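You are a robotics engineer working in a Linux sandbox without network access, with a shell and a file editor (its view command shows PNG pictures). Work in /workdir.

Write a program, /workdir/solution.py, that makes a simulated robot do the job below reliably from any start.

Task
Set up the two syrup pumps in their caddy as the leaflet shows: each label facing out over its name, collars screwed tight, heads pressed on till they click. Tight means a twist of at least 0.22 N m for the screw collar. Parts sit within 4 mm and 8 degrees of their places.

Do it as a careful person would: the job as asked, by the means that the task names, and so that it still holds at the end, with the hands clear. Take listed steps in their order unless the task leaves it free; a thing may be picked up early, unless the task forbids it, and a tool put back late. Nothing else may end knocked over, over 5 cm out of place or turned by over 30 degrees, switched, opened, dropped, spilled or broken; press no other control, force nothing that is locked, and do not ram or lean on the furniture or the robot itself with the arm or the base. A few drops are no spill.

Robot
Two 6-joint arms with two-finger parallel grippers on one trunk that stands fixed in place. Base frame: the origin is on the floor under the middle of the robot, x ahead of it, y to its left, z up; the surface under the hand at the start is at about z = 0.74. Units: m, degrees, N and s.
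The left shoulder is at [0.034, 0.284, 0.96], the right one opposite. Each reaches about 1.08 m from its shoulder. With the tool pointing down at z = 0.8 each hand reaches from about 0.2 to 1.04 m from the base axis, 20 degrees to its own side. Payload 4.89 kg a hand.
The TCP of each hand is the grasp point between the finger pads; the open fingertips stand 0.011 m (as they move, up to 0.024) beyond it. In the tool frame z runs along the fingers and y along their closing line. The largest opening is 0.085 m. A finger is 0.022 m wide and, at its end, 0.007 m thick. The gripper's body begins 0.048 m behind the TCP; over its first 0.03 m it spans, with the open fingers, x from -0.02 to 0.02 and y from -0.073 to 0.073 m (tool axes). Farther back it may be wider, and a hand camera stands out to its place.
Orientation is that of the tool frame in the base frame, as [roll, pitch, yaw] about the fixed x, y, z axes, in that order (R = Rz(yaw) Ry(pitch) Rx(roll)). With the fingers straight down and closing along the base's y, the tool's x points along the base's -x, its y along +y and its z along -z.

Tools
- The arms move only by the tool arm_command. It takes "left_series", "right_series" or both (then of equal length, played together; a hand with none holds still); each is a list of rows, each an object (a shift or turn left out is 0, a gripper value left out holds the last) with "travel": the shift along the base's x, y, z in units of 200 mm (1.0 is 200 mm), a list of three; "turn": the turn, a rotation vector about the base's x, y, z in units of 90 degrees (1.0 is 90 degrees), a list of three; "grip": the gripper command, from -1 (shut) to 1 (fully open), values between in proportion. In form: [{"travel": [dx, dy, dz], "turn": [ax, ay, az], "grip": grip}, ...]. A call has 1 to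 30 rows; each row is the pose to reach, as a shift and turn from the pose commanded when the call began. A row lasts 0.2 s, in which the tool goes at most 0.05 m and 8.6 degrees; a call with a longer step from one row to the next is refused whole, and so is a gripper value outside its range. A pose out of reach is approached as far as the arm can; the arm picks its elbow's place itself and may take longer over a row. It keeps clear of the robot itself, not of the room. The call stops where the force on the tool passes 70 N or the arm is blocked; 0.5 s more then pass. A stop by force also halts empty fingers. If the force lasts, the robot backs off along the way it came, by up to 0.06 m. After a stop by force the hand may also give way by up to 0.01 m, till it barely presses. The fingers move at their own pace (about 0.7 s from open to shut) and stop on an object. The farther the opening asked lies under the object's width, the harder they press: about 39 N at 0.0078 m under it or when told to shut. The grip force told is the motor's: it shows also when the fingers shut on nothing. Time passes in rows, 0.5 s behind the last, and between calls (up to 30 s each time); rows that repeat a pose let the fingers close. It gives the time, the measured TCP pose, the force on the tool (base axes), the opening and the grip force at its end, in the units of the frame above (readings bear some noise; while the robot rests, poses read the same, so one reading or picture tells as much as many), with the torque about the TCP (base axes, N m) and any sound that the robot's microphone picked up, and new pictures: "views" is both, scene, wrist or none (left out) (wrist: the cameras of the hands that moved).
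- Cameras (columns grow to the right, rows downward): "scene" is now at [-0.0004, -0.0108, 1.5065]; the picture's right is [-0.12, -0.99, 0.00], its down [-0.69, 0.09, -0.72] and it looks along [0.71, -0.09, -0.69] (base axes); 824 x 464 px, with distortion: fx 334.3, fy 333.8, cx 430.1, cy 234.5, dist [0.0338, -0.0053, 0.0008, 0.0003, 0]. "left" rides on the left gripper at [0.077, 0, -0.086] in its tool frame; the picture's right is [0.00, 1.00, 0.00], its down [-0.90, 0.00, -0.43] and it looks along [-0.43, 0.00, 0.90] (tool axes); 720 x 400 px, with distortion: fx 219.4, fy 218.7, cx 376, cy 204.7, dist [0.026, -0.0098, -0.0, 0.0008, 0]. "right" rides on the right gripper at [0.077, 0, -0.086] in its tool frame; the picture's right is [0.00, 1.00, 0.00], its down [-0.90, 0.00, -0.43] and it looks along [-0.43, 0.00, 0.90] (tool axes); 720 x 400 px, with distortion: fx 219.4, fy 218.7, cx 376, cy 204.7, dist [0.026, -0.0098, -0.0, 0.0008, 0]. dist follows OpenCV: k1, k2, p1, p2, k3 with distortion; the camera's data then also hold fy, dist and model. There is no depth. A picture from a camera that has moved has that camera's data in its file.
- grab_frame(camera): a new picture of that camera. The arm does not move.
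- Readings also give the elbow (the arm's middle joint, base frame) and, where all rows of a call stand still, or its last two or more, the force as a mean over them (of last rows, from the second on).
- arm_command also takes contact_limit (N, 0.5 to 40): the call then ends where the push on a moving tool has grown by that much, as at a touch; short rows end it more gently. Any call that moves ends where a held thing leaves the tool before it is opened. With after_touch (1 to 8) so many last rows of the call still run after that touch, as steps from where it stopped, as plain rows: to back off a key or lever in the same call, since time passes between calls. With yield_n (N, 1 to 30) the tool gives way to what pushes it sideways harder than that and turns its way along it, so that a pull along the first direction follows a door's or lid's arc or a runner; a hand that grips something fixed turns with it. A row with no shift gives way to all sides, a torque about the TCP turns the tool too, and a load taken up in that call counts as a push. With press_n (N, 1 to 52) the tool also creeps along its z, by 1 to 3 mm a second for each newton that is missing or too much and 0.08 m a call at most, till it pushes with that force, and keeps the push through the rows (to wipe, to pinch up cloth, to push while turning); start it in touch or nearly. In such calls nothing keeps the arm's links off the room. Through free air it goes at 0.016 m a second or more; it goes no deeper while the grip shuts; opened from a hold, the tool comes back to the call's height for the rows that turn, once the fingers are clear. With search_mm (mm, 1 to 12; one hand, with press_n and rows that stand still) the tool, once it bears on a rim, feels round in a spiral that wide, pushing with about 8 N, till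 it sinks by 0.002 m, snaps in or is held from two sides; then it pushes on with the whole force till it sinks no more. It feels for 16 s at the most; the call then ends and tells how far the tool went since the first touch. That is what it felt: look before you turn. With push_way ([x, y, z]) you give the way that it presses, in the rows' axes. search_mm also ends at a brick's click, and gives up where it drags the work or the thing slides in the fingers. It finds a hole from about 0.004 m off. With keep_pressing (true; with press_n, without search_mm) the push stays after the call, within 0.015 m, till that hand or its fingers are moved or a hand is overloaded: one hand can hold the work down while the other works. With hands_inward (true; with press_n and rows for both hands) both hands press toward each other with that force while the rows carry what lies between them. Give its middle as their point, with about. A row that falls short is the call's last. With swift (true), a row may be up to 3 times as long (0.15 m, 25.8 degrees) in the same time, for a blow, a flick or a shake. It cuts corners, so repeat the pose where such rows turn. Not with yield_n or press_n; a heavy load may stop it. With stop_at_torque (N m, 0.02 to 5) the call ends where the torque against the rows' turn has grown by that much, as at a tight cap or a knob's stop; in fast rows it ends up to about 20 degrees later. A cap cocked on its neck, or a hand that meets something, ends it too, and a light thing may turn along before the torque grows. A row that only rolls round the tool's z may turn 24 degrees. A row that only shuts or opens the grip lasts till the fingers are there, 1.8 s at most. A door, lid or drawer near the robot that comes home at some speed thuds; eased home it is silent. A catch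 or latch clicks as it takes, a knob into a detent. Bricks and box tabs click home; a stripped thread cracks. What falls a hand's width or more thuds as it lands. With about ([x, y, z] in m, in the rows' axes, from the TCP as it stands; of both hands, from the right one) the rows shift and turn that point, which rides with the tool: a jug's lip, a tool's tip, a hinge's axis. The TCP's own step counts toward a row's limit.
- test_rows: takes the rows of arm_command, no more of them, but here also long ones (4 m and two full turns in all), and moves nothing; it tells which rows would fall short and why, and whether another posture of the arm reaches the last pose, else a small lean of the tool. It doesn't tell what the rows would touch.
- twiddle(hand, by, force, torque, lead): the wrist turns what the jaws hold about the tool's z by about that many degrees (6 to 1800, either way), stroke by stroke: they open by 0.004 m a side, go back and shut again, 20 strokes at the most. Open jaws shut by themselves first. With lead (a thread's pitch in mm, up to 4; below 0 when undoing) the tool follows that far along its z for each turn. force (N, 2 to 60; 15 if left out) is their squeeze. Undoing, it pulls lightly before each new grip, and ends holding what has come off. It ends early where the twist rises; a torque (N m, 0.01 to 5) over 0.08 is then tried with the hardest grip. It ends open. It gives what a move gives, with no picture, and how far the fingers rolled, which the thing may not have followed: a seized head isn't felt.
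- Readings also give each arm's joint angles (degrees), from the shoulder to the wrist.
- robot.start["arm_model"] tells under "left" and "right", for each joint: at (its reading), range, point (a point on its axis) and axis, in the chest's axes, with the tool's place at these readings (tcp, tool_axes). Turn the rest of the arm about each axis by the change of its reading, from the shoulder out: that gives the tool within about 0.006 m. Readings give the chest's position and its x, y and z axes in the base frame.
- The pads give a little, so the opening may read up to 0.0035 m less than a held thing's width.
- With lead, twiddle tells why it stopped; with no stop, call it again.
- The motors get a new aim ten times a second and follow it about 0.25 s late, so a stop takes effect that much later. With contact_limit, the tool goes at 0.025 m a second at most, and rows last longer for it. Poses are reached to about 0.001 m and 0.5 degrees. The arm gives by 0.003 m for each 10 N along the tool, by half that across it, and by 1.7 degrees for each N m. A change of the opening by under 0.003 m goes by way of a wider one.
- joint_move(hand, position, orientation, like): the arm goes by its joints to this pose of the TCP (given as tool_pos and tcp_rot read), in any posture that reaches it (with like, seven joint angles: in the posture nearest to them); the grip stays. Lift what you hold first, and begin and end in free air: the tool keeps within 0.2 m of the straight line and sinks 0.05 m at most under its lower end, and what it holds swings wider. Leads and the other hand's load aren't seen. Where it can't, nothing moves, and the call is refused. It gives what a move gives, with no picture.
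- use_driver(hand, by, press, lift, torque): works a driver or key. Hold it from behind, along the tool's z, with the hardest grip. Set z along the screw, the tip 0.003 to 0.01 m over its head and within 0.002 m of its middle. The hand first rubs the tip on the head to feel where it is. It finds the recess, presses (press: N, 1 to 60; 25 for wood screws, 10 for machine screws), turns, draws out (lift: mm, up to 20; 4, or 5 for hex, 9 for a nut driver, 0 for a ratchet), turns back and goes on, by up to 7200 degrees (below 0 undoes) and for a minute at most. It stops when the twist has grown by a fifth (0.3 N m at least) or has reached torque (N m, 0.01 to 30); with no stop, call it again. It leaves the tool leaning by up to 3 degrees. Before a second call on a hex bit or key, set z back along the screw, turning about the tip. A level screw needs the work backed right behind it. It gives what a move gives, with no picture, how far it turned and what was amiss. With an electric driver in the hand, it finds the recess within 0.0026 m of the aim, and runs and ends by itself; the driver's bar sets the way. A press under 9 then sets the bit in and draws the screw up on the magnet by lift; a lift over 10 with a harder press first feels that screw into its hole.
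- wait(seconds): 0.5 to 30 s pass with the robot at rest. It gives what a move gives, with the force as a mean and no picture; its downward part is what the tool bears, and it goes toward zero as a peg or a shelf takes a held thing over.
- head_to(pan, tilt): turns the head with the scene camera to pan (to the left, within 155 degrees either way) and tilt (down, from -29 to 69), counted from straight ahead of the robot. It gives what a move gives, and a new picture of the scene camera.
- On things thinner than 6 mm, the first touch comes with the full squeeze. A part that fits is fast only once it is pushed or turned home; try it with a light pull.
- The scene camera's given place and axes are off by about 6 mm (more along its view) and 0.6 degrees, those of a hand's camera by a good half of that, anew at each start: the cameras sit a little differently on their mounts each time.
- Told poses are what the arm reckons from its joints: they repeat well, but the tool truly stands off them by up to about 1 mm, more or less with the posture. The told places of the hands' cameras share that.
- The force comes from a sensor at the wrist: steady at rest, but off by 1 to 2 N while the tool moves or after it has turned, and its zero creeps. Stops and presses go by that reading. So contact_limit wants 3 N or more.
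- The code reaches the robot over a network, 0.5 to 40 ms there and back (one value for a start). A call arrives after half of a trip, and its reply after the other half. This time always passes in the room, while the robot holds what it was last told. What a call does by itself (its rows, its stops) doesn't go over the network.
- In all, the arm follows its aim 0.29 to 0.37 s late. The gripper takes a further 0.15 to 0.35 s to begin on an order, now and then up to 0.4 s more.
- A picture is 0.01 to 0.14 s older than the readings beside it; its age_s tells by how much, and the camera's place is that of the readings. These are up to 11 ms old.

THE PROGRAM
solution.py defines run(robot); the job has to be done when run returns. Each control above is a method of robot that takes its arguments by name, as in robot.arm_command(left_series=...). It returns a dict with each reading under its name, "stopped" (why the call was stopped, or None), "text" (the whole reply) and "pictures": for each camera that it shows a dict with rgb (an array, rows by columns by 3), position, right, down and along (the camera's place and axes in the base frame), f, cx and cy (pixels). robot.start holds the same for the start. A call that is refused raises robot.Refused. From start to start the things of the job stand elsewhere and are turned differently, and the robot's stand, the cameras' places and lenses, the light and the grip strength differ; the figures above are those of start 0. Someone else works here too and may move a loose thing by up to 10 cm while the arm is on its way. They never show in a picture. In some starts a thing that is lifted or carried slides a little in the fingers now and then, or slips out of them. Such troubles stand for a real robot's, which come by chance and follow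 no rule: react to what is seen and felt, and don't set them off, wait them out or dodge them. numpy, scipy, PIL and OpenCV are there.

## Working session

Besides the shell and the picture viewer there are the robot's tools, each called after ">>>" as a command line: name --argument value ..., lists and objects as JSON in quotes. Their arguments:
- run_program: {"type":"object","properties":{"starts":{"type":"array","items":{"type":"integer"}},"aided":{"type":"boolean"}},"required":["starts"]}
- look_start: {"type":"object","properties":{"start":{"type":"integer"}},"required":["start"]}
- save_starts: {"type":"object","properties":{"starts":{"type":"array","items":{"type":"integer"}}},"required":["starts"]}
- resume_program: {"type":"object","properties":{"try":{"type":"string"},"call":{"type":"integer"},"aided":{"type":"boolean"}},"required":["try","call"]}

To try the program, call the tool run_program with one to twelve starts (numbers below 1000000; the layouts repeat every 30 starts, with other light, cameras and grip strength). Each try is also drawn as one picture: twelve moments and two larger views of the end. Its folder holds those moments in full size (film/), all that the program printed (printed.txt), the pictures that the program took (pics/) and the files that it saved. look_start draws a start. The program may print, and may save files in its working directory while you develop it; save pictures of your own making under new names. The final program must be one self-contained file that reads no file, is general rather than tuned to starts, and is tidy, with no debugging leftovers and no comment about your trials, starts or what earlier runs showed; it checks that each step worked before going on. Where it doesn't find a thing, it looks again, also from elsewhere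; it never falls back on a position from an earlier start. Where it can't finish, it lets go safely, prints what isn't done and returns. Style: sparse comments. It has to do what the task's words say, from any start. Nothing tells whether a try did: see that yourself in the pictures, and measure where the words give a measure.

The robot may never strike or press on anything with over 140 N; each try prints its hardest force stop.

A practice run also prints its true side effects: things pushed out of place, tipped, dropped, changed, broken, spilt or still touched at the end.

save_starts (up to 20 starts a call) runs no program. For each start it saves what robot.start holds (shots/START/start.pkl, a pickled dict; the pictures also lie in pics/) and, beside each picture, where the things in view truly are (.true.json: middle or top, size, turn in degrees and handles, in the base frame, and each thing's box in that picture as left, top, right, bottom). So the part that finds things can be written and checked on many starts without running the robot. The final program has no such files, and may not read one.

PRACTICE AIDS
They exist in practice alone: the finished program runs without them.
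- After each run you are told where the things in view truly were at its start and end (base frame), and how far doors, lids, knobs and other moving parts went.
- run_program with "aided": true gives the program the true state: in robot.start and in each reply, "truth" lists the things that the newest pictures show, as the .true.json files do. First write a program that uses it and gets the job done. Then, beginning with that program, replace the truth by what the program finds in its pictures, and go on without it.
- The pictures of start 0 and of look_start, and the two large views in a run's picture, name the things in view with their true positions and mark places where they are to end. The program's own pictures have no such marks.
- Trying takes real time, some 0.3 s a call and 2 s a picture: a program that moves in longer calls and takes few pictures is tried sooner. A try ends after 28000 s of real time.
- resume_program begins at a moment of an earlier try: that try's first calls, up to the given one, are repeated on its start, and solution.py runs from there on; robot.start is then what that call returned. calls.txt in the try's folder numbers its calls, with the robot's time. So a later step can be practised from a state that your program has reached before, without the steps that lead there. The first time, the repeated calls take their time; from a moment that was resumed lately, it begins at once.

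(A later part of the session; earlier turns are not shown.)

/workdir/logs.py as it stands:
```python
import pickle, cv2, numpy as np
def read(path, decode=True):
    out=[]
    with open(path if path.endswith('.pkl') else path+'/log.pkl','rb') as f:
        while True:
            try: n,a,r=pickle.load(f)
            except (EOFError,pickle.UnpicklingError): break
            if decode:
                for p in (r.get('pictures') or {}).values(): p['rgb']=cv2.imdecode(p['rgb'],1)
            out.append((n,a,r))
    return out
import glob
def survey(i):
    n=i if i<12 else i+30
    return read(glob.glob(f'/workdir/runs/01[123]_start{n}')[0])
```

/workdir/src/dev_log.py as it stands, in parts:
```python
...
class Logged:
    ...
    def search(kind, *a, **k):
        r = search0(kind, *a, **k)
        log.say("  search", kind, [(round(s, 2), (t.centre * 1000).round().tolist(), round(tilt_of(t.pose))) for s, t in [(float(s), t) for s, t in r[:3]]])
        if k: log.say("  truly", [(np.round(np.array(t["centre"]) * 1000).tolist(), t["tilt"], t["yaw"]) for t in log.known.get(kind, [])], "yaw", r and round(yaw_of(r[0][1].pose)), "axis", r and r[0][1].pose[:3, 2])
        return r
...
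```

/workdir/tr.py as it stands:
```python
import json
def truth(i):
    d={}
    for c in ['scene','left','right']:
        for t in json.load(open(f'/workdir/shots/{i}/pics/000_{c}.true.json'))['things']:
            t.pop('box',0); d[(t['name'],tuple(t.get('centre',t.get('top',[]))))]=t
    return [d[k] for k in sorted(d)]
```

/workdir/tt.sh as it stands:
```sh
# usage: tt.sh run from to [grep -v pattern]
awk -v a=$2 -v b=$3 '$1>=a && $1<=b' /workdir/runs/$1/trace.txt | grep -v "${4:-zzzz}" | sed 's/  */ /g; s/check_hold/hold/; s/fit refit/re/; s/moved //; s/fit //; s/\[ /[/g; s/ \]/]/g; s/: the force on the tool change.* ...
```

```bash
cd /workdir; cat src/c_vision.py; cat dev.py
```

```text
# ---------------------------------------------------------------- pictures

CAMERA = shift([0.0768, 0, -0.0859]) @ spin(-Y * 25.5) @ spin(Z * 90)
# Straight stretches of the open hand's outline, in mm of the tool frame.
HAND_OUTLINE = np.array([
    [10.81, 43.01, 7.21, 10.58, 48.07, 7.72], [-5.43, 42.64, 10.98, 7.44, 42.53, 10.57],
    [-10.94, 42.49, -21.65, -11.51, 42.9, 9.82], [7.26, 55.55, -2.41, 7.16, 55.64, -19.85],
    [16.43, 21.78, -58.11, 16.33, 30.25, -48.21], [17.09, 38.28, -57.01, 16.8, 32.9, -63.39],
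    [-11.78, 60.91, -47.31, -10.54, 61.36, -37.98], [12.04, 73.5, -40.98, 12.1, 70.99, -60.11],
    [10.02, 6.12, -48.95, 9.87, 10.16, -48.45], [10.79, -1.19, -51.23, 9.73, 2.66, -49.93],
    [7.13, 60.8, -31.54, 7.02, 65.59, -33.17]]).reshape(-1, 2, 3) * MM
SCATTER = np.random.default_rng(0).standard_normal((1200, 6)) * np.linspace(0, 1.3, 1200)[:, None] ** 0.3


def ramp(value, low, high):
    return np.clip((value - low) / (high - low), 0, 1)


def likeness(colour, rgb):
    """How much pixels look like a colour, from 0 to 1."""
    red, green, blue = (rgb[..., k] + 4 for k in range(3))
    top, least = np.maximum(np.maximum(red, green), blue), np.minimum(np.minimum(red, green), blue)
    vivid = 1 - least / top
    if colour in ("black", "hole"):
        return ramp(top, 120, 60) * ramp(top - least, 40, 20)
    if colour == "green":
        return ramp(1 - np.maximum(red, blue) / green, 0.1, 0.25)
    if colour == "blue":
        return ramp(1 - red / blue, 0.15, 0.4)
    if colour in ("orange", "gold"):
        hue = (green - blue) / np.maximum(red - blue, 1)
        return ramp(1 - blue / red, 0.25, 0.5) * ramp(hue, 0.25, 0.4) * ramp(hue, 1.2, 1.0)
    if colour in ("white", "pale"):
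        return ramp(least, 70, 190) * ramp(vivid, 0.35, 0.2)
    if colour == "ivory":
        return ramp((red + green) / 2 - blue, -5, 15) * likeness("white", rgb)
    if colour == "vivid":
        return np.maximum(ramp(vivid, 0.2, 0.3) * ramp(top, 30, 50), ramp(1 - 2 * red / (green + blue), 0.07, 0.12))
    return ramp(vivid, 0.5, 0.3)


def sample(image, pixels):
    flat = np.nan_to_num(pixels).reshape(len(pixels), -1, 2).astype(np.float32)
    values = cv2.remap(image, flat, None, cv2.INTER_CUBIC, borderMode=cv2.BORDER_REPLICATE)
    return values.reshape(pixels.shape[:-1] + image.shape[2:]).astype(np.float32)


class View:
    """A picture of a hand camera, free of distortion and colour cast."""

    def __init__(self, picture, tool, mount, opening, held=None):
        self.tool, self.mount, self.opening, self.held = tool, mount, opening, [held] if held else []
        self.lens = np.array([[picture["f"], 0, picture["cx"]],
                              [0, picture.get("fy", picture["f"]), picture["cy"]], [0, 0, 1]])
        raw = np.asarray(picture["rgb"], np.float32)
        self.size = np.array(raw.shape[1::-1])
        source = cv2.initUndistortRectifyMap(self.lens, np.asarray(picture.get("dist", np.zeros(5)), float), None,
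                                             self.lens, tuple(self.size), cv2.CV_32FC2)[0]
        self.framed = np.pad(((source > 2) & (source < self.size - 3)).all(-1)[3:-3, 3:-3], 3)
        some = raw[::4, ::4].reshape(-1, 3)
        grey = some[(np.ptp(some, axis=1) < 0.25 * some.max(1)) & (some[:, 1] > 60) & (some[:, 1] < 190)]
        cast = np.median(grey / grey.mean(1, keepdims=True), 0) if len(grey) else np.ones(3)
        self.rgb = np.clip(cv2.remap(raw, source, None, cv2.INTER_CUBIC) / cast, 0, 255).astype(np.uint8)

    @property
    def pose(self):
        return self.tool @ self.mount

    @property
    def eye(self):
        return self.pose[:3, 3]

    def pixels(self, local):
        return local[..., :2] / np.maximum(local[..., 2:], 0.004) * np.diag(self.lens)[:2] + self.lens[:2, 2]

    def project(self, points):
        return self.pixels(carry(inv(self.pose), points))

    def cover(self, things, margin):
        """Mask of the pixels that these things take up."""
        mask = np.zeros(self.framed.shape, np.uint8)
        for thing in things:
            for solid in thing.solids:
                local = carry(inv(self.pose) @ thing.pose, np.r_[solid.corners, solid.edges[:, 0]])
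                local = local[local[:, 2] > 0.005]
                if solid.colour != "camera" and len(local):
                    cv2.fillConvexPoly(mask, cv2.convexHull(np.round(self.pixels(local)).astype(np.int32)), 1)
        return cv2.dilate(mask, np.ones((2 * margin + 1,) * 2, np.uint8)) > 0

    def free(self):
        return self.framed & ~self.cover([Thing("hand", self.tool, gripper(round(self.opening / MM)))], 3)

    def shows(self, points):
        column, row = np.moveaxis(np.clip(np.round(self.project(points)), 0, self.size - 1).astype(int), -1, 0)
        return self.free[row, column]

    def crossings(self, points, things):
        """For the lines of sight through points: where they enter and leave each solid (0 at the point, 1 at the eye)."""
        solids = [(thing.pose, solid) for thing in things for solid in thing.solids if solid.colour != "glass"]
        normals = [solid.normals @ pose[:3, :3].T for pose, solid in solids]
        offsets = np.concatenate([solid.offsets + n @ pose[:3, 3] for n, (pose, solid) in zip(normals, solids)])
        first = np.cumsum([0] + [len(n) for n in normals[:-1]])
        normals = np.concatenate(normals)
        height = (points @ normals.T - offsets + 0.0001).astype(np.float32)
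        slope = ((self.eye - points) @ normals.T + 1e-9).astype(np.float32)
        where = -height / slope
        enter = np.maximum.reduceat(np.where(slope < 0, where, -np.inf), first, 1)
        leave = np.minimum.reduceat(np.where(slope > 0, where, np.inf), first, 1)
        return enter, leave, np.array([solid.colour for _, solid in solids])

    def sees(self, points, thing, others):
        """Which of these points of the thing are in the picture and not hidden."""
        enter, leave, _ = self.crossings(points.reshape(-1, 3), [thing, *self.in_the_way(thing, others)])
        return self.shows(points) & ~((enter < leave) & (leave > 0) & (enter < 1)).any(1).reshape(points.shape[:-1])

    def in_the_way(self, thing, others):
        sight = thing.centre - self.eye
        return [other for other in others + self.held
                if norm(np.cross(other.centre - self.eye, unit(sight))) < other.radius + thing.radius]


def twist(change, pivot):
    """Small move: a shift and a turn in radians about the pivot."""
    return shift(change[:3]) @ spin_about(pivot, np.degrees(change[3:6]))


class Edges:
    """Model edges in one picture, with the picture's edges that lie across each of them."""

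    STEP = 0.5

    def __init__(self, view, points, tangents, outward, colours, pivot, reach):
        pixels = view.project(points)
        along = view.project(points + tangents / 2) - view.project(points - tangents / 2)
        across = unit(along)[:, ::-1] * [1, -1]
        across *= np.sign(((view.project(points + outward * 1e-4) - pixels) * across).sum(1) + 1e-12)[:, None]
        self.weight = np.minimum(norm(along), 5.0) / 5
        slope = np.stack([((view.project(points + axis * 1e-5) - pixels) * across).sum(1) / 1e-5
                          for axis in (X, Y, Z)], 1)
        self.jacobian = np.c_[slope, np.cross(points - pivot, slope)]

        offsets = np.arange(-reach - 2, reach + 2.01, self.STEP)
        spots = pixels[:, None] + across[:, None] * offsets[:, None]
        profile = np.mean([sample(view.rgb, spots + side * unit(along)[:, None]) for side in (-1, 0, 1)], 0)
        contrast = norm(profile[:, 4:-2] - profile[:, 2:-4])
        before, here, after = contrast[:, :-2], contrast[:, 1:-1], contrast[:, 2:]
        self.strength = ((here > before) & (here >= after)) * here ** 2 / (here ** 2 + 20.0 ** 2)
        self.offset = offsets[4:-4] + self.STEP * np.clip(
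            (after - before) / np.maximum(4 * here - 2 * before - 2 * after, 1e-3), -0.5, 0.5)
        for colour in set(colours):
            rows = colours == colour
            like = likeness(colour.lstrip("~"), profile[rows])
            inner, outer = like[:, :-8], like[:, 8:]
            if colour[0] == "~" or colour in ("steel", "grey"):
                self.strength[rows] *= np.maximum(inner, outer)
            elif colour == "white":
                step = profile[rows, :-8] - profile[rows, 8:]
                warmer = ramp(step @ np.float32([0.5, 0.5, -1]), -2, 5)
                self.strength[rows] *= ramp(inner, 0.0, 0.6) * (0.5 * warmer + 0.5 * (step[..., 1] > 0))
            elif colour in ("black", "hole"):
                self.strength[rows] *= (0.3 + 0.7 * inner) * (profile[rows, 5:-3] > profile[rows, 3:-5])[..., 1]
            else:
                self.strength[rows] *= ramp(inner - outer, 0.0, 0.5)
        best = np.argsort(-self.strength, 1)[:, :2 + int(reach) // 3]
        self.strength, self.offset = (np.take_along_axis(a, best, 1) for a in (self.strength, self.offset))


def best_change(edges, freedom):
    """The move within the freedom (6 x n, one standard deviation a column) that lays the edges best.

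    Also gives how well each edge is then matched."""
    jacobian, weight, strength, offset = (np.concatenate([getattr(e, name) for e in edges])
                                          for name in ("jacobian", "weight", "strength", "offset"))
    jacobian = jacobian @ freedom
    count = freedom.shape[1]

    def match(shifts, blur):
        return strength * np.exp(-0.5 * ((offset - shifts[:, None]) / blur) ** 2)

    grid = np.arange(-40, 41) * 0.5
    some = np.arange(0, len(weight), 1 + len(weight) // 700)
    table = (strength[some, None] * np.exp(-0.5 * ((offset[some, None] - grid[:, None]) / 1.2) ** 2)).max(2)
    trials = SCATTER[:, :count]
    cells = np.clip(np.round(trials @ jacobian[some].T * 2) + 40, 0, 80).astype(int)
    scores = table[np.arange(len(some)), cells] @ weight[some] - 0.3 * (trials ** 2).sum(1)
    results = []
    for change in trials[np.argsort(-scores)[:3]]:
        for blur in (1.5, 1.2, 1.0, 0.8, 0.7, 0.7, 0.7):
            share = match(jacobian @ change, blur)
            aim = (share * offset).sum(1) / (share.sum(1) + 1e-9)
            trust = weight * share.max(1)
            change = np.linalg.solve(jacobian.T @ (jacobian * trust[:, None]) + 0.5 * np.eye(count),
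                                     jacobian.T @ (trust * aim))
        matched = match(jacobian @ change, 0.9).max(1)
        results.append((weight @ matched - 0.3 * change @ change, freedom @ change, matched))
    return max(results, key=lambda result: result[0])[1:]


def visible_edges(thing, view, others):
    """Edges of the thing that the view shows; the colours of those inside its outline begin with ~."""
    solids = thing.outlined
    colours = np.concatenate([[solid.colour] * len(solid.edges) for solid in solids])
    points, tangents, one, other = np.moveaxis(np.concatenate([s.edges for s in solids]) @ thing.pose[:3, :3].T, 1, 0)
    points = points + thing.pose[:3, 3]
    sight = view.eye - points
    faces = ((one * sight).sum(1) > 0).astype(int) + ((other * sight).sum(1) > 0)
    keep = np.flatnonzero((faces == 1) | ((faces == 2) & ((one * other).sum(1) < 0.7)))
    keep = keep[view.shows(points[keep]) & (norm(sight[keep]) < 0.6)]
    if len(keep) < 4:
        return None
    enter, leave, crossed = view.crossings(points[keep], [thing, *view.in_the_way(thing, others)])
    hidden = ((enter < leave) & (leave > 0) & (enter < 1)).any(1)
    inner = (faces[keep] == 2) | ((enter < leave) & (crossed == colours[keep, None])).any(1)
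    colours = np.where(inner, np.char.add("~", colours[keep]), colours[keep])[~hidden]
    keep = keep[~hidden]
    return (points[keep], tangents[keep], (one + other)[keep], colours) if len(keep) >= 4 else None


def freedom(*ways):
    """Columns for best_change: (axis, mm) for a shift, (axis, degrees, lever from the pivot) for a turn."""
    return np.array([np.r_[np.cross(axis, lever[0]), axis] * np.radians(amount) if lever
                     else np.r_[axis, 0 * axis] * amount * MM for axis, amount, *lever in ways]).T


def fit(thing, views, others, ways, reach=10):
    """The thing laid onto the pictures, the share of its outline that is matched, and how much of it is seen."""
    quality = seen = 0.0
    for scale, span in ((1.0, reach), (0.3, 4)):
        edges, outline = [], []
        for view in views:
            found = visible_edges(thing, view, others)
            if found:
                edges.append(Edges(view, *found, thing.centre, span))
                outline.append(~np.char.startswith(found[3], "~") | (found[3] == "~steel"))
        if not edges:
            return thing, 0.0, 0.0
        change, matched = best_change(edges, ways * scale)
        thing = thing.moved(twist(change, thing.centre) @ thing.pose)
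        weight = np.concatenate([e.weight for e in edges]) * np.concatenate(outline)
        seen = weight.sum()
        quality = weight @ matched / max(seen, 1e-6)
    return thing, quality, seen


def find_mount(views):
    """Where the camera truly sits on the hand, from the outline of the open fingers."""
    view = copy.copy(views[0])
    view.rgb, view.tool, view.mount = np.mean([v.rgb for v in views], 0).astype(np.float32), np.eye(4), CAMERA
    ends = np.r_[HAND_OUTLINE, HAND_OUTLINE[:, ::-1] * [1, -1, 1]]
    share = np.linspace(0, 1, 7)[:, None]
    points = (ends[:, :1] * (1 - share) + ends[:, 1:] * share).reshape(-1, 3)
    tangents = np.repeat((ends[:, 1] - ends[:, 0]) / 6, 7, 0)
    outward = np.cross(tangents, points - view.eye)
    bright = cv2.GaussianBlur(np.clip(view.rgb[..., 1], 45, 90), (0, 0), 2.0)
    across = unit(view.project(points + outward * 0.01) - view.project(points))
    shifts = np.array(list(itertools.product(range(-8, 9), range(-8, 9), range(-14, 15, 2)))) * MM
    pixels = view.pixels(carry(inv(CAMERA), points) - shifts[:, None])
    contrast = (sample(bright, pixels + 2.5 * across) - sample(bright, pixels - 2.5 * across)).sum(1)
    view.mount = CAMERA @ shift(shifts[contrast.argmax()])
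    ways = freedom(*[(axis, 3) for axis in (X, Y, Z)], *[(axis, 0.6, ON_THE_SPOT) for axis in (X, Y, Z)])
    for span in (6, 3):
        shown = view.project(points)[:, 1] < view.size[1] - 8
        edges = Edges(view, points[shown], tangents[shown], outward[shown], np.full(shown.sum(), "black"),
                      view.eye, span)
        view.mount = inv(twist(best_change([edges], ways)[0], view.eye)) @ view.mount
    return view.mount
"""Offline helpers: loads the source modules into one namespace."""
import glob, time, sys
for f in sorted(glob.glob('/workdir/src/[a-z]_*.py')): exec(compile(open(f).read(), f, 'exec'))
from logs import read, survey as survey_log
from mont import mont
from tr import truth as start_truth
np.set_printoptions(precision=2, suppress=True, linewidth=200)
KIND={'syrup caddy':'caddy','drip catcher':'catcher','lime syrup bottle':'lime','mango syrup bottle':'mango','pump barrel':'barrel','pump plunger':'plunger','screw collar':'collar','pump head':'head','drying stand':'stand','syrup pump leaflet':'leaflet'}
def tool_reading(r,h):
    T=shift(r[h+'_tool_pos']); T[:3,:3]=Rotation.from_euler('xyz',r[h+'_tcp_rot'],degrees=True).as_matrix(); return T
def tool_camera(p):
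    T=shift(p['position']); T[:3,:3]=Rotation.from_matrix(np.array([p['right'],p['down'],p['along']]).T).as_matrix(); return T@inv(CAMERA)
def views_of(L,source='camera',cal=True):
    out={}
    for h in HANDS:
        V=[View(r['pictures'][h], tool_camera(r['pictures'][h]) if source=='camera' else tool_reading(r,h), CAMERA, .085) for n,a,r in L if h in r['pictures']]
        if cal:
            M=find_mount(V)
            for v in V: v.mount=M
        out[h]=V
    return out
MID={'caddy':(0,0,22.5),'catcher':(0,0,8.5),'lime':(0,0,66),'mango':(0,0,66),'barrel':(0,0,67),'plunger':(0,0,46),'collar':(0,0,16.5),'head':(0,-23,12),'stand':(0,0,63),'leaflet':(0,0,132.5)}
def true_things(T):
    out=[]
    for t in T:
        k=KIND.get(t['name'])
        if not k or any(o.kind==k and norm(o.true_centre-t['centre'])<.004 for o in out): continue
        P=shift(t['centre'])@spin(Z*t['yaw'])@shift(-np.array(MID[k])*MM)
        if k not in('barrel','plunger') and abs(P[2,3]-TABLE)<.0012: P[2,3]=TABLE
        o=Thing(k,P); o.true_centre=np.array(t['centre']); o.tilt=t['tilt']; out.append(o)
    return out
def survey_truth(i,L): return true_things([t for l in L for t in l[2].get('truth',[])]+start_truth(i))
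def overlay(view,thing,others=(),zoom=4,pad=12,size=None):
    f=visible_edges(thing,view,list(others))
    if not f: return None
    u=view.project(f[0]); a=np.maximum(u.min(0).astype(int)-pad,0); b=u.max(0).astype(int)+pad
    if size: zoom=size/max(b-a)
    im=cv2.resize(view.rgb[a[1]:b[1],a[0]:b[0],::-1],None,fx=zoom,fy=zoom,interpolation=cv2.INTER_CUBIC)
    for p,c in zip(u,f[3]):
        q=np.round((p-a+.5)*zoom-.5).astype(int); cv2.circle(im,tuple(map(int,q)),1,(255,0,255) if c[0]=='~' else (0,0,255),-1)
    return im
def file_view(path,mount,opening=.085):
    import json
    p=json.load(open(path[:-4]+'.json')); p['rgb']=cv2.imread(path)[:,:,::-1].copy()
    return View(p,tool_camera(p),mount,opening)
import pickle, os
def cached(i):
    L=survey_log(i); f=f'/tmp/mount{i}.pkl'
    V=views_of(L,'tool',cal=not os.path.exists(f))
    if not os.path.exists(f): pickle.dump({h:V[h][0].mount for h in HANDS},open(f,'wb'))
    M=pickle.load(open(f,'rb'))
    for h in HANDS:
        for v in V[h]: v.mount=M[h]
    return V, survey_truth(i,L)
def world(i):
    e,K,B=pickle.load(open(f'/tmp/world{i}.pkl','rb'))
    return e,[Thing(k,p) for k,p in K],[Thing('clutter',p,[Solid('glass',s[0],s[1],0,s[2])]) for p,s in B]
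COL=dict(caddy=(150,150,150),catcher=(30,30,30),lime=(0,200,0),mango=(0,140,255),barrel=(255,0,255),plunger=(255,0,0),collar=(0,200,220),head=(0,0,0),stand=(120,120,60),leaflet=(200,200,200),clutter=(0,0,220),hand=(0,120,0))
def plan_pic(things,label='',s=500):
    im=np.full((int(.72*s),int(1.04*s),3),255,np.uint8)
    for t in things:
        for so in t.solids:
            c=carry(t.pose,so.corners); u=np.c_[(.5-c[:,1])*s,(1.17-c[:,0])*s]
            cv2.polylines(im,[cv2.convexHull((u*8).astype(np.int32))],True,COL[t.kind],1,cv2.LINE_AA,3)
    cv2.putText(im,label,(3,16),0,.6,(0,0,0)); im[-1]=0; im[:,-1]=0; return im
@functools.lru_cache(8)
def rawlog(run): return read('/workdir/runs/'+run,False)
def view_at(run,n,hand=None,mount=None,held=None):
    r=rawlog(run)[n][2]; hand=hand or next(h for h in HANDS if h in r['pictures']); p=r['pictures'][hand]
    if mount is None: mount=pickle.load(open(sorted(glob.glob(f'/workdir/runs/{run}/state*.pkl'))[0],'rb'))['arms'][hand][1]
    return View(dict(p,rgb=cv2.imdecode(p['rgb'],1)),tool_reading(r,hand),mount,min(r[hand+'_finger_gap'],.085),held)
def fits(run): return pickle.load(open(f'/workdir/runs/{run}/fits.pkl','rb'))
def unpack(f):
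    n,hand,tool,mount,op,held=f['views'][-1]
    return as_one([Thing(*t) for t in f['things']]),view_at(f['run'],n,hand,mount,Thing(*held[0]) if held else None),[Thing(*o) for o in f['others']]
def crop(view,thing,others=(),size=380,half=None,draw=True):
    f=visible_edges(thing,view,list(others)); u=view.project(f[0]) if f else view.project(thing.centre[None])
    c=(u.min(0)+u.max(0))/2; half=half or np.ptp(u,axis=0).max()/2+12; z=size/2/half
    im=cv2.warpAffine(view.rgb[...,::-1].copy(),np.array([[z,0,size/2-z*c[0]],[0,z,size/2-z*c[1]]]),(size,size),flags=cv2.INTER_CUBIC)
    if f and draw:
        for p,col in zip(u,f[3]): cv2.circle(im,tuple(np.round((p-c)*z+size/2).astype(int).tolist()),1,(255,0,255) if col[0]=='~' else (0,0,255),-1)
    return im
```

```bash
cd /workdir; grep -n "ADVANCE\|TROUBLE\|DROP\|GRASP\|PUT_DOWN" runs/018_start39/trace.txt | cut -c1-110 | tail -62
```

```text
157:106 GRASP barrel@[673.  25. 750.] left 0.8 tilt 45 t=247.5
169:115 ADVANCE barrel lime t=270.4
182:124 ADVANCE barrel mango t=296.9
183:124 GRASP barrel@[823. 259. 752.] left 0.8 tilt 70 t=296.9
194:132 PUT_DOWN  t=315.3
205:140 ADVANCE barrel mango t=333.4
206:140 GRASP barrel@[663.  30. 750.] left 0.5 tilt 45 t=333.4
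217:148 ADVANCE barrel mango t=345.9
230:157 ADVANCE plunger lime t=372.4
231:157 GRASP plunger@[764. 189. 792.] right 0.4 tilt 15 t=372.4
243:166 ADVANCE plunger lime t=395.8
246:167 DROP plunger [780.4 162.1 847. ]
250:170 TROUBLE the plunger slipped out of the fingers
251:170 ADVANCE plunger lime t=401.6
265:180 GRASP plunger@[781. 163. 792.] right 0.4 tilt 15 t=426.8
277:189 ADVANCE plunger lime t=452.0
290:197 ADVANCE plunger mango t=470.0
291:197 GRASP plunger@[702. 189. 792.] right 0.4 tilt 15 t=470.0
302:205 ADVANCE plunger mango t=484.9
315:213 ADVANCE collar lime t=504.6
316:213 GRASP collar@[691. -94. 756.] right 1.1 tilt 15 t=504.6
327:221 ADVANCE collar lime t=522.4
330:222 DROP collar [690.4 -63.1 801.3]
334:225 TROUBLE the collar slipped out of the fingers
335:225 ADVANCE collar lime t=529.0
348:234 GRASP head@[ 692. -175.  752.] right 0.0 tilt 0 t=550.2
359:242 PUT_DOWN  t=593.0
361:243 DROP head [ 724.5 -221.3  791.7]
365:246 TROUBLE the head slipped out of the fingers
366:246 ADVANCE collar lime t=599.5
379:255 GRASP head@[ 716. -231.  752.] right 0.0 tilt 0 t=620.9
390:263 PUT_DOWN  t=664.9
400:270 ADVANCE collar lime t=676.4
401:270 GRASP head@[ 668. -210.  752.] right 0.0 tilt 0 t=676.4
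412:278 PUT_DOWN  t=719.0
422:285 ADVANCE collar lime t=729.2
423:285 GRASP head@[ 668. -210.  752.] right 0.0 tilt 0 t=729.2
434:293 PUT_DOWN  t=771.7
444:300 ADVANCE collar lime t=782.0
445:300 GRASP head@[ 668. -210.  752.] right 0.0 tilt 0 t=782.0
456:308 PUT_DOWN  t=825.1
466:315 ADVANCE collar lime t=835.8
467:315 GRASP head@[ 668. -210.  752.] right 0.0 tilt 0 t=835.8
478:323 PUT_DOWN  t=878.1
488:330 ADVANCE collar lime t=888.5
489:330 GRASP head@[ 668. -210.  752.] right 0.0 tilt 0 t=888.5
500:338 PUT_DOWN  t=931.1
510:345 ADVANCE collar lime t=942.1
511:345 GRASP head@[ 668. -210.  752.] right 0.0 tilt 0 t=942.1
522:353 PUT_DOWN  t=984.5
532:360 ADVANCE collar lime t=995.0
533:360 GRASP head@[ 668. -210.  752.] right 0.0 tilt 0 t=995.0
544:368 PUT_DOWN  t=1037.7
554:375 ADVANCE collar lime t=1048.2
555:375 GRASP head@[ 668. -210.  752.] right 0.0 tilt 0 t=1048.2
566:383 PUT_DOWN  t=1090.8
576:390 ADVANCE collar lime t=1101.5
577:390 GRASP head@[ 668. -210.  752.] right 0.0 tilt 0 t=1101.5
588:398 PUT_DOWN  t=1144.3
598:405 ADVANCE collar lime t=1154.6
599:405 GRASP head@[ 668. -207.  752.] right 0.0 tilt 0 t=1154.6
610:413 PUT_DOWN  t=1197.5
```

```bash
cd /workdir; for d in runs/*; do if [ -f $d/trace.txt ]; then n=$(grep -c DROP $d/trace.txt); s=$(grep "TROUBLE.*slipped" $d/trace.txt | awk '{printf "%s:%s ", $1, $4}'); g=$(grep -c "GRASP" $d/trace.txt); echo "$(basename $d) inj=$n grasps=$g $s"; fi; done | awk '$2=="inj=0"' | sed 's/_start/_/; s/inj=0 //; s/grasps=/g/' | tr '\n' ';'
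```

```text
014_11 g12 ;014_13 g6 ;014_22 g10 ;014_24 g8 70:lime ;014_25 g6 364:barrel ;014_7 g13 39:catcher ;015_24 g3 73:mango ;015_25 g1 40:catcher ;015_60 g14 ;015_61 g1 ;015_62 g4 ;015_63 g19 ;015_64 g2 55:catcher ;015_65 g5 ;015_68 g12 ;015_69 g18 ;015_75 g20 ;015_87 g6 132:barrel ;
```

```bash
cd /workdir; cat src/a_geometry.py; for d in runs/*; do if [ -f $d/trace.txt ]; then n=$(grep -c DROP $d/trace.txt); s=$(grep -c "TROUBLE.*slipped" $d/trace.txt); [ $n -gt 0 -a $s -gt $n ] && echo $d $(grep "DROP\|TROUBLE.*slipped" $d/trace.txt | awk '{printf "%s:%s ", $1, ($2=="DROP"?"D":$4)}'); fi; done
```

```text
"""Sets up two syrup pumps in their caddy, in the order of the leaflet."""
import collections
import contextlib
import copy
import functools
import itertools

import cv2
import numpy as np
from scipy import fft, ndimage
from scipy.spatial.transform import Rotation

TABLE = 0.74
X, Y, Z = np.eye(3)
ON_THE_SPOT = np.zeros(3)
HANDS = ("right", "left")
SIDE = {"right": -1.0, "left": 1.0}


class Trouble(Exception):
    """A step did not work."""


class NoWay(Trouble):
    """The arm has no way to do a move, and has not begun it."""


# ---------------------------------------------------------------- geometry

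def norm(v):
    return np.linalg.norm(v, axis=-1)


def unit(v):
    return v / np.maximum(norm(v), 1e-12)[..., None]


def wrap(degrees):
    return (degrees + 180.0) % 360.0 - 180.0


def shift(offset):
    pose = np.eye(4)
    pose[:3, 3] = offset
    return pose


def spin(rotvec):
    """Pose turned by a rotation vector in degrees."""
    pose = np.eye(4)
    pose[:3, :3] = cv2.Rodrigues(np.radians(np.asarray(rotvec, float)))[0]
    return pose


def spin_about(point, rotvec):
    return shift(point) @ spin(rotvec) @ shift(-np.asarray(point))


def on_table(x, y, yaw):
    return shift([x, y, TABLE]) @ spin(Z * yaw)


def inv(pose):
    return np.linalg.inv(pose)


def carry(pose, points):
    return np.asarray(points) @ pose[:3, :3].T + pose[:3, 3]


def turn_between(a, b):
    return np.degrees(cv2.Rodrigues(b[:3, :3] @ a[:3, :3].T)[0][:, 0])


def apart(a, b):
    return norm(a[:3, 3] - b[:3, 3])


def yaw_of(pose):
    return np.degrees(np.arctan2(pose[1, 0], pose[0, 0]))


def tilt_of(pose):
    return np.degrees(np.arccos(np.clip(pose[2, 2], -1, 1)))


def blend(a, b, share):
    pose = spin(turn_between(a, b) * share) @ a
    pose[:3, 3] = a[:3, 3] + (b[:3, 3] - a[:3, 3]) * share
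    return pose


def line(a, b, step=0.04, degrees=8.0):
    count = int(max(1, np.ceil(apart(a, b) / step), np.ceil(norm(turn_between(a, b)) / degrees)))
    return [blend(a, b, (k + 1) / count) for k in range(count)]


DOWN = spin(Y * 180)


def pointing(yaw, tilt=0.0, roll=0.0):
    """Tool turned down; a positive tilt lowers its camera."""
    return spin(Z * yaw) @ spin(X * roll) @ spin(-Y * tilt) @ DOWN


# ---------------------------------------------------------------- the arms

MOUNT = np.array([0.06, -0.42, 0.96])
UPPER_ARM, FOREARM, OFFSET, WRIST, TOOL = 0.425, 0.392, 0.134, 0.1, 0.242
JOINT_LOW = np.array([-70, -40, 12, -45, 15, -170])
JOINT_HIGH = np.array([70, 105, 150, 260, 150, 170])
FULL_OPENING = 0.085


def mirror(hand):
    return np.array([1.0, -SIDE[hand], 1.0])


def distance_from(hand, point):
    return norm((np.asarray(point) - MOUNT * mirror(hand))[..., :2])


def solve_arm(hand, poses):
    """Joint angles (NaN out of reach) and the corner points of the arm, from the wrist inward."""
    flip = mirror(hand)
    poses = np.asarray(poses).reshape(-1, 4, 4)
    tool_x, tool_z = poses[:, :3, 0] * flip, poses[:, :3, 2] * flip
    wrist = poses[:, :3, 3] * flip - TOOL * tool_z - MOUNT
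    with np.errstate(invalid="ignore"):
        q1 = np.arctan2(wrist[:, 1], wrist[:, 0]) - np.arcsin(OFFSET / norm(wrist[:, :2]))
        out = np.stack([np.cos(q1), np.sin(q1), 0 * q1], 1)
        across = np.cross(Z, out)
        pitch = np.arctan2(-(tool_z * out).sum(1), -tool_z[:, 2])
        link = out * np.cos(pitch)[:, None] - Z * np.sin(pitch)[:, None]
        end = wrist - WRIST * link - OFFSET * across
        q3 = np.arccos(((end ** 2).sum(1) - UPPER_ARM ** 2 - FOREARM ** 2) / (2 * UPPER_ARM * FOREARM))
        q2 = (np.arctan2((end * out).sum(1), end[:, 2])
              - np.arctan2(FOREARM * np.sin(q3), UPPER_ARM + FOREARM * np.cos(q3)))
        q5 = np.arccos((tool_z * across).sum(1))
        q6 = np.arctan2(-(np.cross(tool_z, link) * tool_x).sum(1), -(link * tool_x).sum(1))
        joints = np.degrees(np.stack([q1, q2, q3, q2 + q3 - pitch, q5, q6], 1))
        folded = joints[:, 4] > 110 + joints[:, 3]  # the hand would meet the forearm
        joints[folded | ~((joints >= JOINT_LOW) & (joints <= JOINT_HIGH)).all(1)] = np.nan
    elbow = UPPER_ARM * (out * np.sin(q2)[:, None] + Z * np.cos(q2)[:, None])
    corners = np.stack([wrist, wrist - WRIST * link, end, elbow], 1)
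    return joints, (corners + MOUNT) * flip


def fingertip(opening):
    """How far the fingertips stand beyond the TCP."""
    return np.sqrt(0.0571 ** 2 - (opening / 2 - 0.005) ** 2) - 0.032
runs/017_start24 40:D 43:catcher 94:D 97:lime 134:D 137:mango 169:mango 281:D 284:barrel
runs/017_start78 40:D 43:catcher 78:D 81:lime 143:D 146:mango 218:D 221:barrel 239:barrel 278:barrel
```

```bash
cd /workdir; for d in runs/015_* runs/017_* runs/018_*; do echo -n "$(basename $d | sed 's/_start/_/') "; awk '/INSERT catcher/{f=1} /ADVANCE lime/{f=0} f&&/fit refit caddy/&&!c++{sub(/.*moved/,""); gsub(/ +/," "); sub(/tilt.*/,""); printf "%s", $0} f&&/lower\/feel/{n++} END{print " taps", n}' $d/trace.txt; done; grep -n "SCREW" runs/018_start33/trace.txt
```

```text
015_24  [0.2 0.4 0. ] [0. 0. 0.1] err [-0.7 0.5 0.5] yaw -0  taps 1
015_25  taps 
015_60  [-0.2 -0.1 0. ] [0. 0. 0.2] err [0.9 0. 0.5] yaw -0  taps 1
015_61  taps 
015_62  [0.2 0.2 0. ] [ 0. 0. -0.1] err [-0.6 1. 0.5] yaw -0  taps 1
015_63  [ 0.9 -0.6 0. ] [ 0. 0. -0.5] err [-1. -1. 0.5] yaw -0  taps 1
015_64  taps 
015_65  [-0.2 0.3 0. ] [0. 0. 0.3] err [-0.6 1.1 0.5] yaw -0  taps 1
015_68  [ 0.1 -0.1 0. ] [0. 0. 0.] err [-0.2 0.8 0.5] yaw -0  taps 1
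015_69  [-0.2 0.2 0. ] [0. 0. 0.] err [0.7 0.1 0.5] yaw -0  taps 2
015_75  [-0.3 0.7 0. ] [ 0. 0. -0.2] err [1. 0.2 0.5] yaw -0  taps 1
015_87  [-0.7 -0.3 0. ] [ 0. 0. -0.2] err [-0. -0.6 0.5] yaw 0  taps 1
017_24  [0.1 0.4 0. ] [ 0. 0. -0.] err [-0.7 0.4 0.5] yaw -0  taps 10
017_25  [0.2 0.8 0. ] [0. 0. 0.] err [0.7 0.9 0.5] yaw 0  taps 1
017_61  [-0.5 -0.2 0. ] [0. 0. 0.2] err [0.3 0.7 0.5] yaw -0  taps 1
017_62  [0.1 0.3 0. ] [0. 0. 0.1] err [-0.7 1.1 0.5] yaw -0  taps 1
017_65  [-0.4 0.4 0. ] [0. 0. 0.2] err [-0.6 1.2 0.5] yaw -0  taps 1
017_66  [-0.5 -0.2 0. ] [ 0. 0. -0.2] err [ 0.3 -0.3 0.5] yaw 0  taps 1
017_69  [-0. 0.4 0. ] [0. 0. 0.] err [0.8 0.3 0.5] yaw -0  taps 27
017_78  [0.4 0.4 0. ] [ 0. 0. -0.2] err [2.1 1. 0.5] yaw -0  taps 1
018_31  [ 0.9 -1.5 0. ] [0. 0. 1.] err [ 0.6 -0.5 0.5] yaw 1  taps 32
018_32  [ 0.6 -0.2 0. ] [0. 0. 0.1] err [-0.8 1.5 0.5] yaw -0  taps 1
018_33  [0.1 0.3 0. ] [ 0. 0. -0.1] err [-1.5 -0.9 0.5] yaw 0  taps 1
018_34  [-0.7 0.6 0. ] [0. 0. 0.1] err [-1.5 0.5 0.5] yaw 0  taps 1
018_35  [0.4 0.3 0. ] [0. 0. 0.6] err [-0.1 0.5 0.5] yaw 0  taps 3
018_39  [-0. 0.5 0. ] [0. 0. 0.1] err [0.2 0.6 0.5] yaw -0  taps 1
327:221 SCREW collar@[853. -14. 893.]  t=482.5
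565:453 SCREW collar@[851. -15. 887.]  t=843.3
```

```bash
cd /workdir; bash tt.sh 018_start33 217 250 | cut -c1-130; echo ...;  awk '$1>=251 && $1<=445' runs/018_start33/trace.txt | awk '{print $3}' | uniq -c | awk '{printf "%s:%s ", $2, $1}' | sed 's/settle.screw/S/g; s/screw.regrip/r/g'; echo; bash tt.sh 018_start33 453 475 | cut -c1-130
```

```text
217 . carry_over/travel r 473.0 [847.3 -15.6 980.4] F [0.4 -0.8 -1.] T [0.1, 0.02, 0.04] g 39.6 42.3 
218 . look/look r 473.9 [847.1 -15.8 980.3] F [0.4 -0.6 -1.] T [0.09, 0.03, 0.03] g 39.6 41.5 
218 hold collar q 0.75 seen 35 [-0.8 -0.1 0.9] [0. -0. 0.] err [0.6 -0.4 0.4] yaw -101 tilt 0.1/0
218 re barrel q 0.61 seen 40 [1.3 -0.1 0.] [0. 0. 0.] err [0.6 -0.5 0.] yaw -2 tilt 0.0/0
219 . lower/move r 474.9 [849.2 -15.2 963.3] F [0.2 -1.1 -0.2] T [0.14, 0.0, 0.05] g 39.6 42.5 
220 . lower/feel r 480.0 [849.3 -15.2 919.5] F [0.2 0.5 -0.3] T [-0.07, 0.04, -0.02] g 39.6 42.0 
221 . lower/feel r 482.5 [849. -14.9 904.3] F [-0.7 0.7 0.6] T [0.03, -0.08, 0.01] g 39.6 42.0 d) TOUCH
221 SCREW collar@[853. -14. 893.] t=482.5
222 . regrip/grip r 484.0 [849. -14.9 904.2] F [-0.1 0.2 0.] T [-0.02, -0.03, -0.01] g 47.5 0.0 
223 . screw/regrip r 486.5 [852. -17.7 904.] F [-1.4 3.7 0.8] T [-0.49, 0.03, -0.08] g 38.9 7.5 
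224 . screw r 489.8 [850.2 -16.6 903.7] F [0.2 -3.1 -0.3] T [0.32, -0.07, 0.09] g 38.3 7.5 ): the torque grew by the amount
225 . regrip/grip r 491.3 [850.3 -16.6 903.7] F [0.8 -2.5 -0.2] T [0.32, 0.06, 0.12] g 47.2 0.0 
226 . screw/regrip r 493.6 [852.6 -17.9 904.1] F [0.9 0.2 0.3] T [-0.08, 0.09, 0.01] g 39.6 12.0 
227 . screw r 496.7 [850.4 -16.5 903.7] F [0.5 -3.2 -0.6] T [0.33, -0.09, 0.08] g 39.6 12.1 ): the torque grew by the amount
228 . regrip/grip r 498.1 [850.4 -16.5 903.8] F [0.2 -3. -0.4] T [0.39, -0.03, 0.11] g 47.9 0.0 
229 . screw/regrip r 500.4 [851.9 -17.6 903.8] F [1.2 -0.4 0.4] T [0.0, 0.11, 0.02] g 38.3 8.1 
230 . screw r 503.1 [849.5 -16.5 903.3] F [-1. -3.6 -1.7] T [0.33, -0.2, 0.09] g 38.3 8.1 ): the torque grew by the amount
231 . regrip/grip r 504.6 [849.6 -16.5 903.3] F [-0.8 -3.2 -1.8] T [0.45, -0.21, 0.12] g 47.9 0.0 
232 . screw/regrip r 506.8 [852.2 -17.3 902.9] F [-2. 0.1 -0.2] T [0.04, -0.14, -0.03] g 39.6 11.9 
233 . screw r 509.8 [849.7 -16.5 902.6] F [-0.1 -2.3 -0.8] T [0.29, 0.05, 0.1] g 39.6 12.3 ): the torque grew by the amount
234 . regrip/grip r 511.3 [849.7 -16.6 902.6] F [0.7 -2.7 -0.7] T [0.36, 0.03, 0.13] g 47.9 0.0 
235 . screw/regrip r 513.6 [852.2 -17.6 902.7] F [-0.1 0.1 -0.6] T [-0.01, 0.08, 0.03] g 39.6 12.3 
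236 . screw r 516.2 [850.4 -16.8 902.4] F [-0.1 -3.2 -0.3] T [0.21, -0.03, 0.08] g 39.6 12.0 ): the torque grew by the amount
237 . regrip/grip r 517.7 [850.4 -16.8 902.4] F [0.6 -2. -0.3] T [0.28, 0.01, 0.09] g 47.9 0.0 
238 . screw/regrip r 520.0 [852.2 -17.5 901.9] F [0.3 1.3 0.1] T [-0.05, 0.16, 0.04] g 38.3 8.8 
239 . screw r 522.8 [849.5 -16.3 901.6] F [-1.2 -3.1 -0.8] T [0.51, -0.18, 0.12] g 38.3 9.4 ): the torque grew by the amount
240 . regrip/grip r 524.3 [849.4 -16.4 901.7] F [-0.6 -3.9 -0.7] T [0.52, -0.16, 0.14] g 47.9 0.2 
241 . screw/regrip r 526.6 [852. -17.4 901.7] F [-2.3 0.1 0.1] T [0.02, -0.18, -0.06] g 39.3 10.8 
242 . screw r 528.7 [850.7 -17.3 901.3] F [0.3 -3.1 0.] T [0.25, 0.03, 0.09] g 39.3 10.9 ): the torque grew by the amount
243 . regrip/grip r 530.0 [850.7 -17.3 901.4] F [1.1 -2.8 -0.8] T [0.4, 0.09, 0.14] g 47.5 0.1 
244 . screw/regrip r 532.0 [852.4 -17.6 901.4] F [-0.4 0.3 0.2] T [-0.03, 0.04, 0.03] g 38.3 11.5 
245 . screw r 534.5 [850. -16.6 901.] F [-0.1 -3.6 -0.8] T [0.27, 0.01, 0.1] g 38.3 11.9 ): the torque grew by the amount
246 . regrip/grip r 536.0 [850. -16.6 901.1] F [0.5 -2.6 -0.4] T [0.33, 0.03, 0.12] g 47.9 0.0 
247 . screw/regrip r 538.2 [852.1 -17.7 901.5] F [-0.5 0.6 -0.2] T [0.01, 0.03, 0.01] g 39.6 12.7 
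248 . screw r 541.1 [850.2 -16.9 901.1] F [-1. -2.7 -1.3] T [0.35, -0.08, 0.1] g 39.6 12.4 ): the torque grew by the amount
249 . regrip/grip r 542.6 [850.2 -16.9 901.1] F [-0.5 -3. -0.3] T [0.39, -0.13, 0.12] g 47.9 0.0 
250 . screw/regrip r 544.9 [852.4 -17.3 900.8] F [-0.1 0.2 0.4] T [0.04, 0.08, 0.04] g 38.3 7.3 
...
screw:1 regrip/grip:1 r:1 screw:23 regrip/grip:1 r:1 screw:1 regrip/grip:1 r:1 screw:23 regrip/grip:1 r:1 screw:1 regrip/grip:1 r:1 screw:23 regrip/grip:1 r:1 screw:1 regrip/grip:1 r:1 screw:23 regrip/grip:1 r:1 screw:1 regrip/grip:1 r:1 screw:23 regrip/grip:1 r:1 screw:1 regrip/grip:1 r:1 screw:23 regrip/grip:1 r:1 screw:1 regrip/grip:1 r:1 screw:23 settle/grip:1 
453 . take/grip r 843.3 [851. -14.6 898.3] F [1.1 -0.3 -0.4] T [0.06, 0.16, 0.01] g 39.3 41.4 
453 SCREW collar@[851. -15. 887.] t=843.3
454 . regrip/grip r 844.8 [851. -14.6 898.4] F [1.1 -1. -0.6] T [0.13, 0.17, 0.0] g 47.2 0.1 
455 . screw/regrip r 847.3 [851.2 -14.7 898.5] F [1.1 3.3 4.6] T [-0.47, 0.17, -0.03] g 39.3 15.9 
456 . screw r 852.7 [851.2 -14.3 897.2] F [-0.2 -6.9 -0.6] T [0.91, -0.1, 0.05] g 39.3 16.2 d): the torque grew by the amoun
457 . regrip/grip r 854.1 [851.2 -14.3 897.2] F [-0.1 -7.1 -2.6] T [0.97, -0.13, 0.08] g 47.5 0.1 
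458 . screw/regrip r 857.0 [851.4 -14.8 897.7] F [-0.1 -0.4 0.1] T [0.05, -0.09, 0.01] g 39.6 42.1 
459 . screw r 858.3 [851.2 -14.8 897.7] F [-0.3 -0.2 1.3] T [0.02, 0.01, 0.06] g 39.6 41.4 
460 . screw r 859.6 [851.1 -14.8 897.7] F [1.1 0. 1.6] T [0.02, 0.07, 0.09] g 39.6 41.9 
461 . screw r 860.8 [851.4 -15.2 897.6] F [1.7 -0.2 1.6] T [0.04, -0.05, 0.12] g 39.6 41.6 
462 . screw r 862.1 [851.4 -14.9 897.6] F [1.4 0.4 2.1] T [0.07, 0.01, 0.14] g 39.6 41.3 
463 . screw r 863.4 [851.5 -14.8 897.6] F [0.9 -0.1 1.3] T [0.13, -0.08, 0.26] g 39.3 41.5 
464 . screw r 864.6 [851.5 -14.8 897.6] F [0.5 -0.8 1.7] T [0.27, 0.03, 0.34] g 39.3 41.4 
465 . screw r 865.9 [851.5 -14.8 897.6] F [0.5 -1.5 0.9] T [0.09, -0.11, 0.36] g 39.3 41.8 
466 . screw r 867.2 [851.5 -14.8 897.5] F [-0.2 -1. 2.5] T [0.04, -0.08, 0.32] g 39.3 41.3 
467 . screw r 868.5 [851.4 -14.8 897.5] F [-0.8 -0.8 2.5] T [-0.01, -0.18, 0.35] g 39.3 41.2 
468 . screw r 869.7 [851.4 -14.9 897.5] F [0. -0.8 -1.] T [0.13, -0.02, 0.22] g 38.9 42.1 
469 . screw r 871.0 [851.4 -14.9 897.5] F [0.3 -1.2 -1.4] T [0.16, 0.0, 0.2] g 38.9 41.6 
470 . screw r 872.3 [851.4 -14.8 897.5] F [0.2 -1.1 -1.9] T [0.19, -0.09, 0.28] g 38.3 41.9 
471 . screw r 873.5 [851.4 -14.8 897.5] F [-0.9 -1.5 -0.9] T [0.08, -0.15, 0.43] g 38.3 41.8 
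472 . settle/grip r 875.0 [851.4 -14.8 897.5] F [-0.8 -1.3 -2.2] T [0.18, -0.14, 0.02] g 51.5 0.0 
473 . settle/move r 876.3 [851.1 -14.3 932.2] F [0.6 -1.5 -1.6] T [0.21, 0.06, 0.02] g 51.5 0.0 
474 . settle/look r 877.1 [851. -14.4 932.2] F [0.5 -1.4 -1.4] T [0.2, 0.04, 0.01] g 51.5 0.1 
474 re collar q 0.62 seen 35 [-0.5 1. 0.] [0. 0. 0.3] err [0.2 0.1 0.5] yaw 51 tilt 0.0/0
474 ADVANCE collar mango t=877.1
474 GRASP head@[827. -284. 752.] right 0.0 tilt 0 t=877.1
475 . grasp/travel r 881.1 [824.2 -262.3 930.2] F [0.2 2.4 -0.8] T [-0.32, 0.07, -0.01] g 42.2 0.0 
```

```bash
cd /workdir; cat > /tmp/tw.py <<'E'
import glob,re
for f in sorted(glob.glob('runs/*/trace.txt')):
    L=[l for l in open(f) if '  . ' in l]
    T=lambda l: float(re.search(r'T \[(.*?)\]',l).group(1).split(',')[2])
    out=[]
    for i,l in enumerate(L):
        if 'settle/grip' in l and ' screw ' in L[i-1]:
            j=i-1
            while ' screw ' in L[j]: j-=1
            out.append(f'slack {T(L[j])} n {i-1-j} max {max(T(x) for x in L[j:i])} end {T(L[i-1])} after {T(l)}')
    if out: print(f.split('/')[1],' | '.join(out))
E
python3 /tmp/tw.py; ls runs/015_start60 | grep -v state; cat runs/015_start60/printed.txt | head; ls runs/015_start60/film
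```

```text
018_start32 slack -0.01 n 7 max 0.35 end 0.35 after 0.0
018_start33 slack 0.02 n 23 max 0.12 end 0.12 after 0.07 | slack 0.01 n 13 max 0.43 end 0.43 after 0.02
018_start34 slack 0.01 n 19 max 0.37 end 0.37 after -0.04 | slack -0.03 n 12 max 0.35 end 0.35 after -0.02
calls.txt
film
film.png
log.pkl
pics
printed.txt
solution.py
trace.txt
the collar does not come tight
00_0s.png
01_28s.png
02_88s.png
03_114s.png
04_145s.png
05_208s.png
06_259s.png
07_369s.png
08_464s.png
09_579s.png
10_797s.png
11_856s.png
```

```bash
cd /workdir; sed -i "s#if 'settle/grip' in l and ' screw ' in L\[i-1\]#if 'grip' in l and 'regrip' not in l and 'screw ' in L[i-1]#; s#while ' screw ' in#while 'screw ' in#" /tmp/tw.py; python3 /tmp/tw.py; grep -h -A1 "GRASP collar" runs/01[458]*/trace.txt | grep GRASP | awk '{print $(NF-1)}' | sort | uniq -c
```

```text
014_start11 slack 0.0 n 6 max 0.4 end 0.4 after 0.0 | slack 0.03 n 6 max 0.43 end 0.43 after 0.02
014_start22 slack 0.01 n 9 max 0.39 end 0.39 after 0.0 | slack 0.04 n 9 max 0.51 end 0.51 after -0.03
014_start7 slack -0.01 n 11 max 0.37 end 0.37 after -0.01 | slack 0.01 n 18 max 0.45 end 0.45 after -0.02
015_start60 slack 0.0 n 8 max 0.46 end 0.46 after 0.02 | slack 0.03 n 1 max 0.03 end -0.02 after 0.0 | slack 0.01 n 5 max 0.41 end 0.41 after 0.0
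015_start68 slack -0.01 n 4 max 0.43 end 0.43 after -0.01 | slack 0.03 n 15 max 0.4 end 0.4 after -0.03
018_start32 slack -0.01 n 7 max 0.35 end 0.35 after 0.0
018_start33 slack 0.02 n 23 max 0.12 end 0.12 after 0.07 | slack 0.01 n 13 max 0.43 end 0.43 after 0.02
018_start34 slack 0.01 n 19 max 0.37 end 0.37 after -0.04 | slack -0.03 n 12 max 0.35 end 0.35 after -0.02
     13 0
      7 15
```

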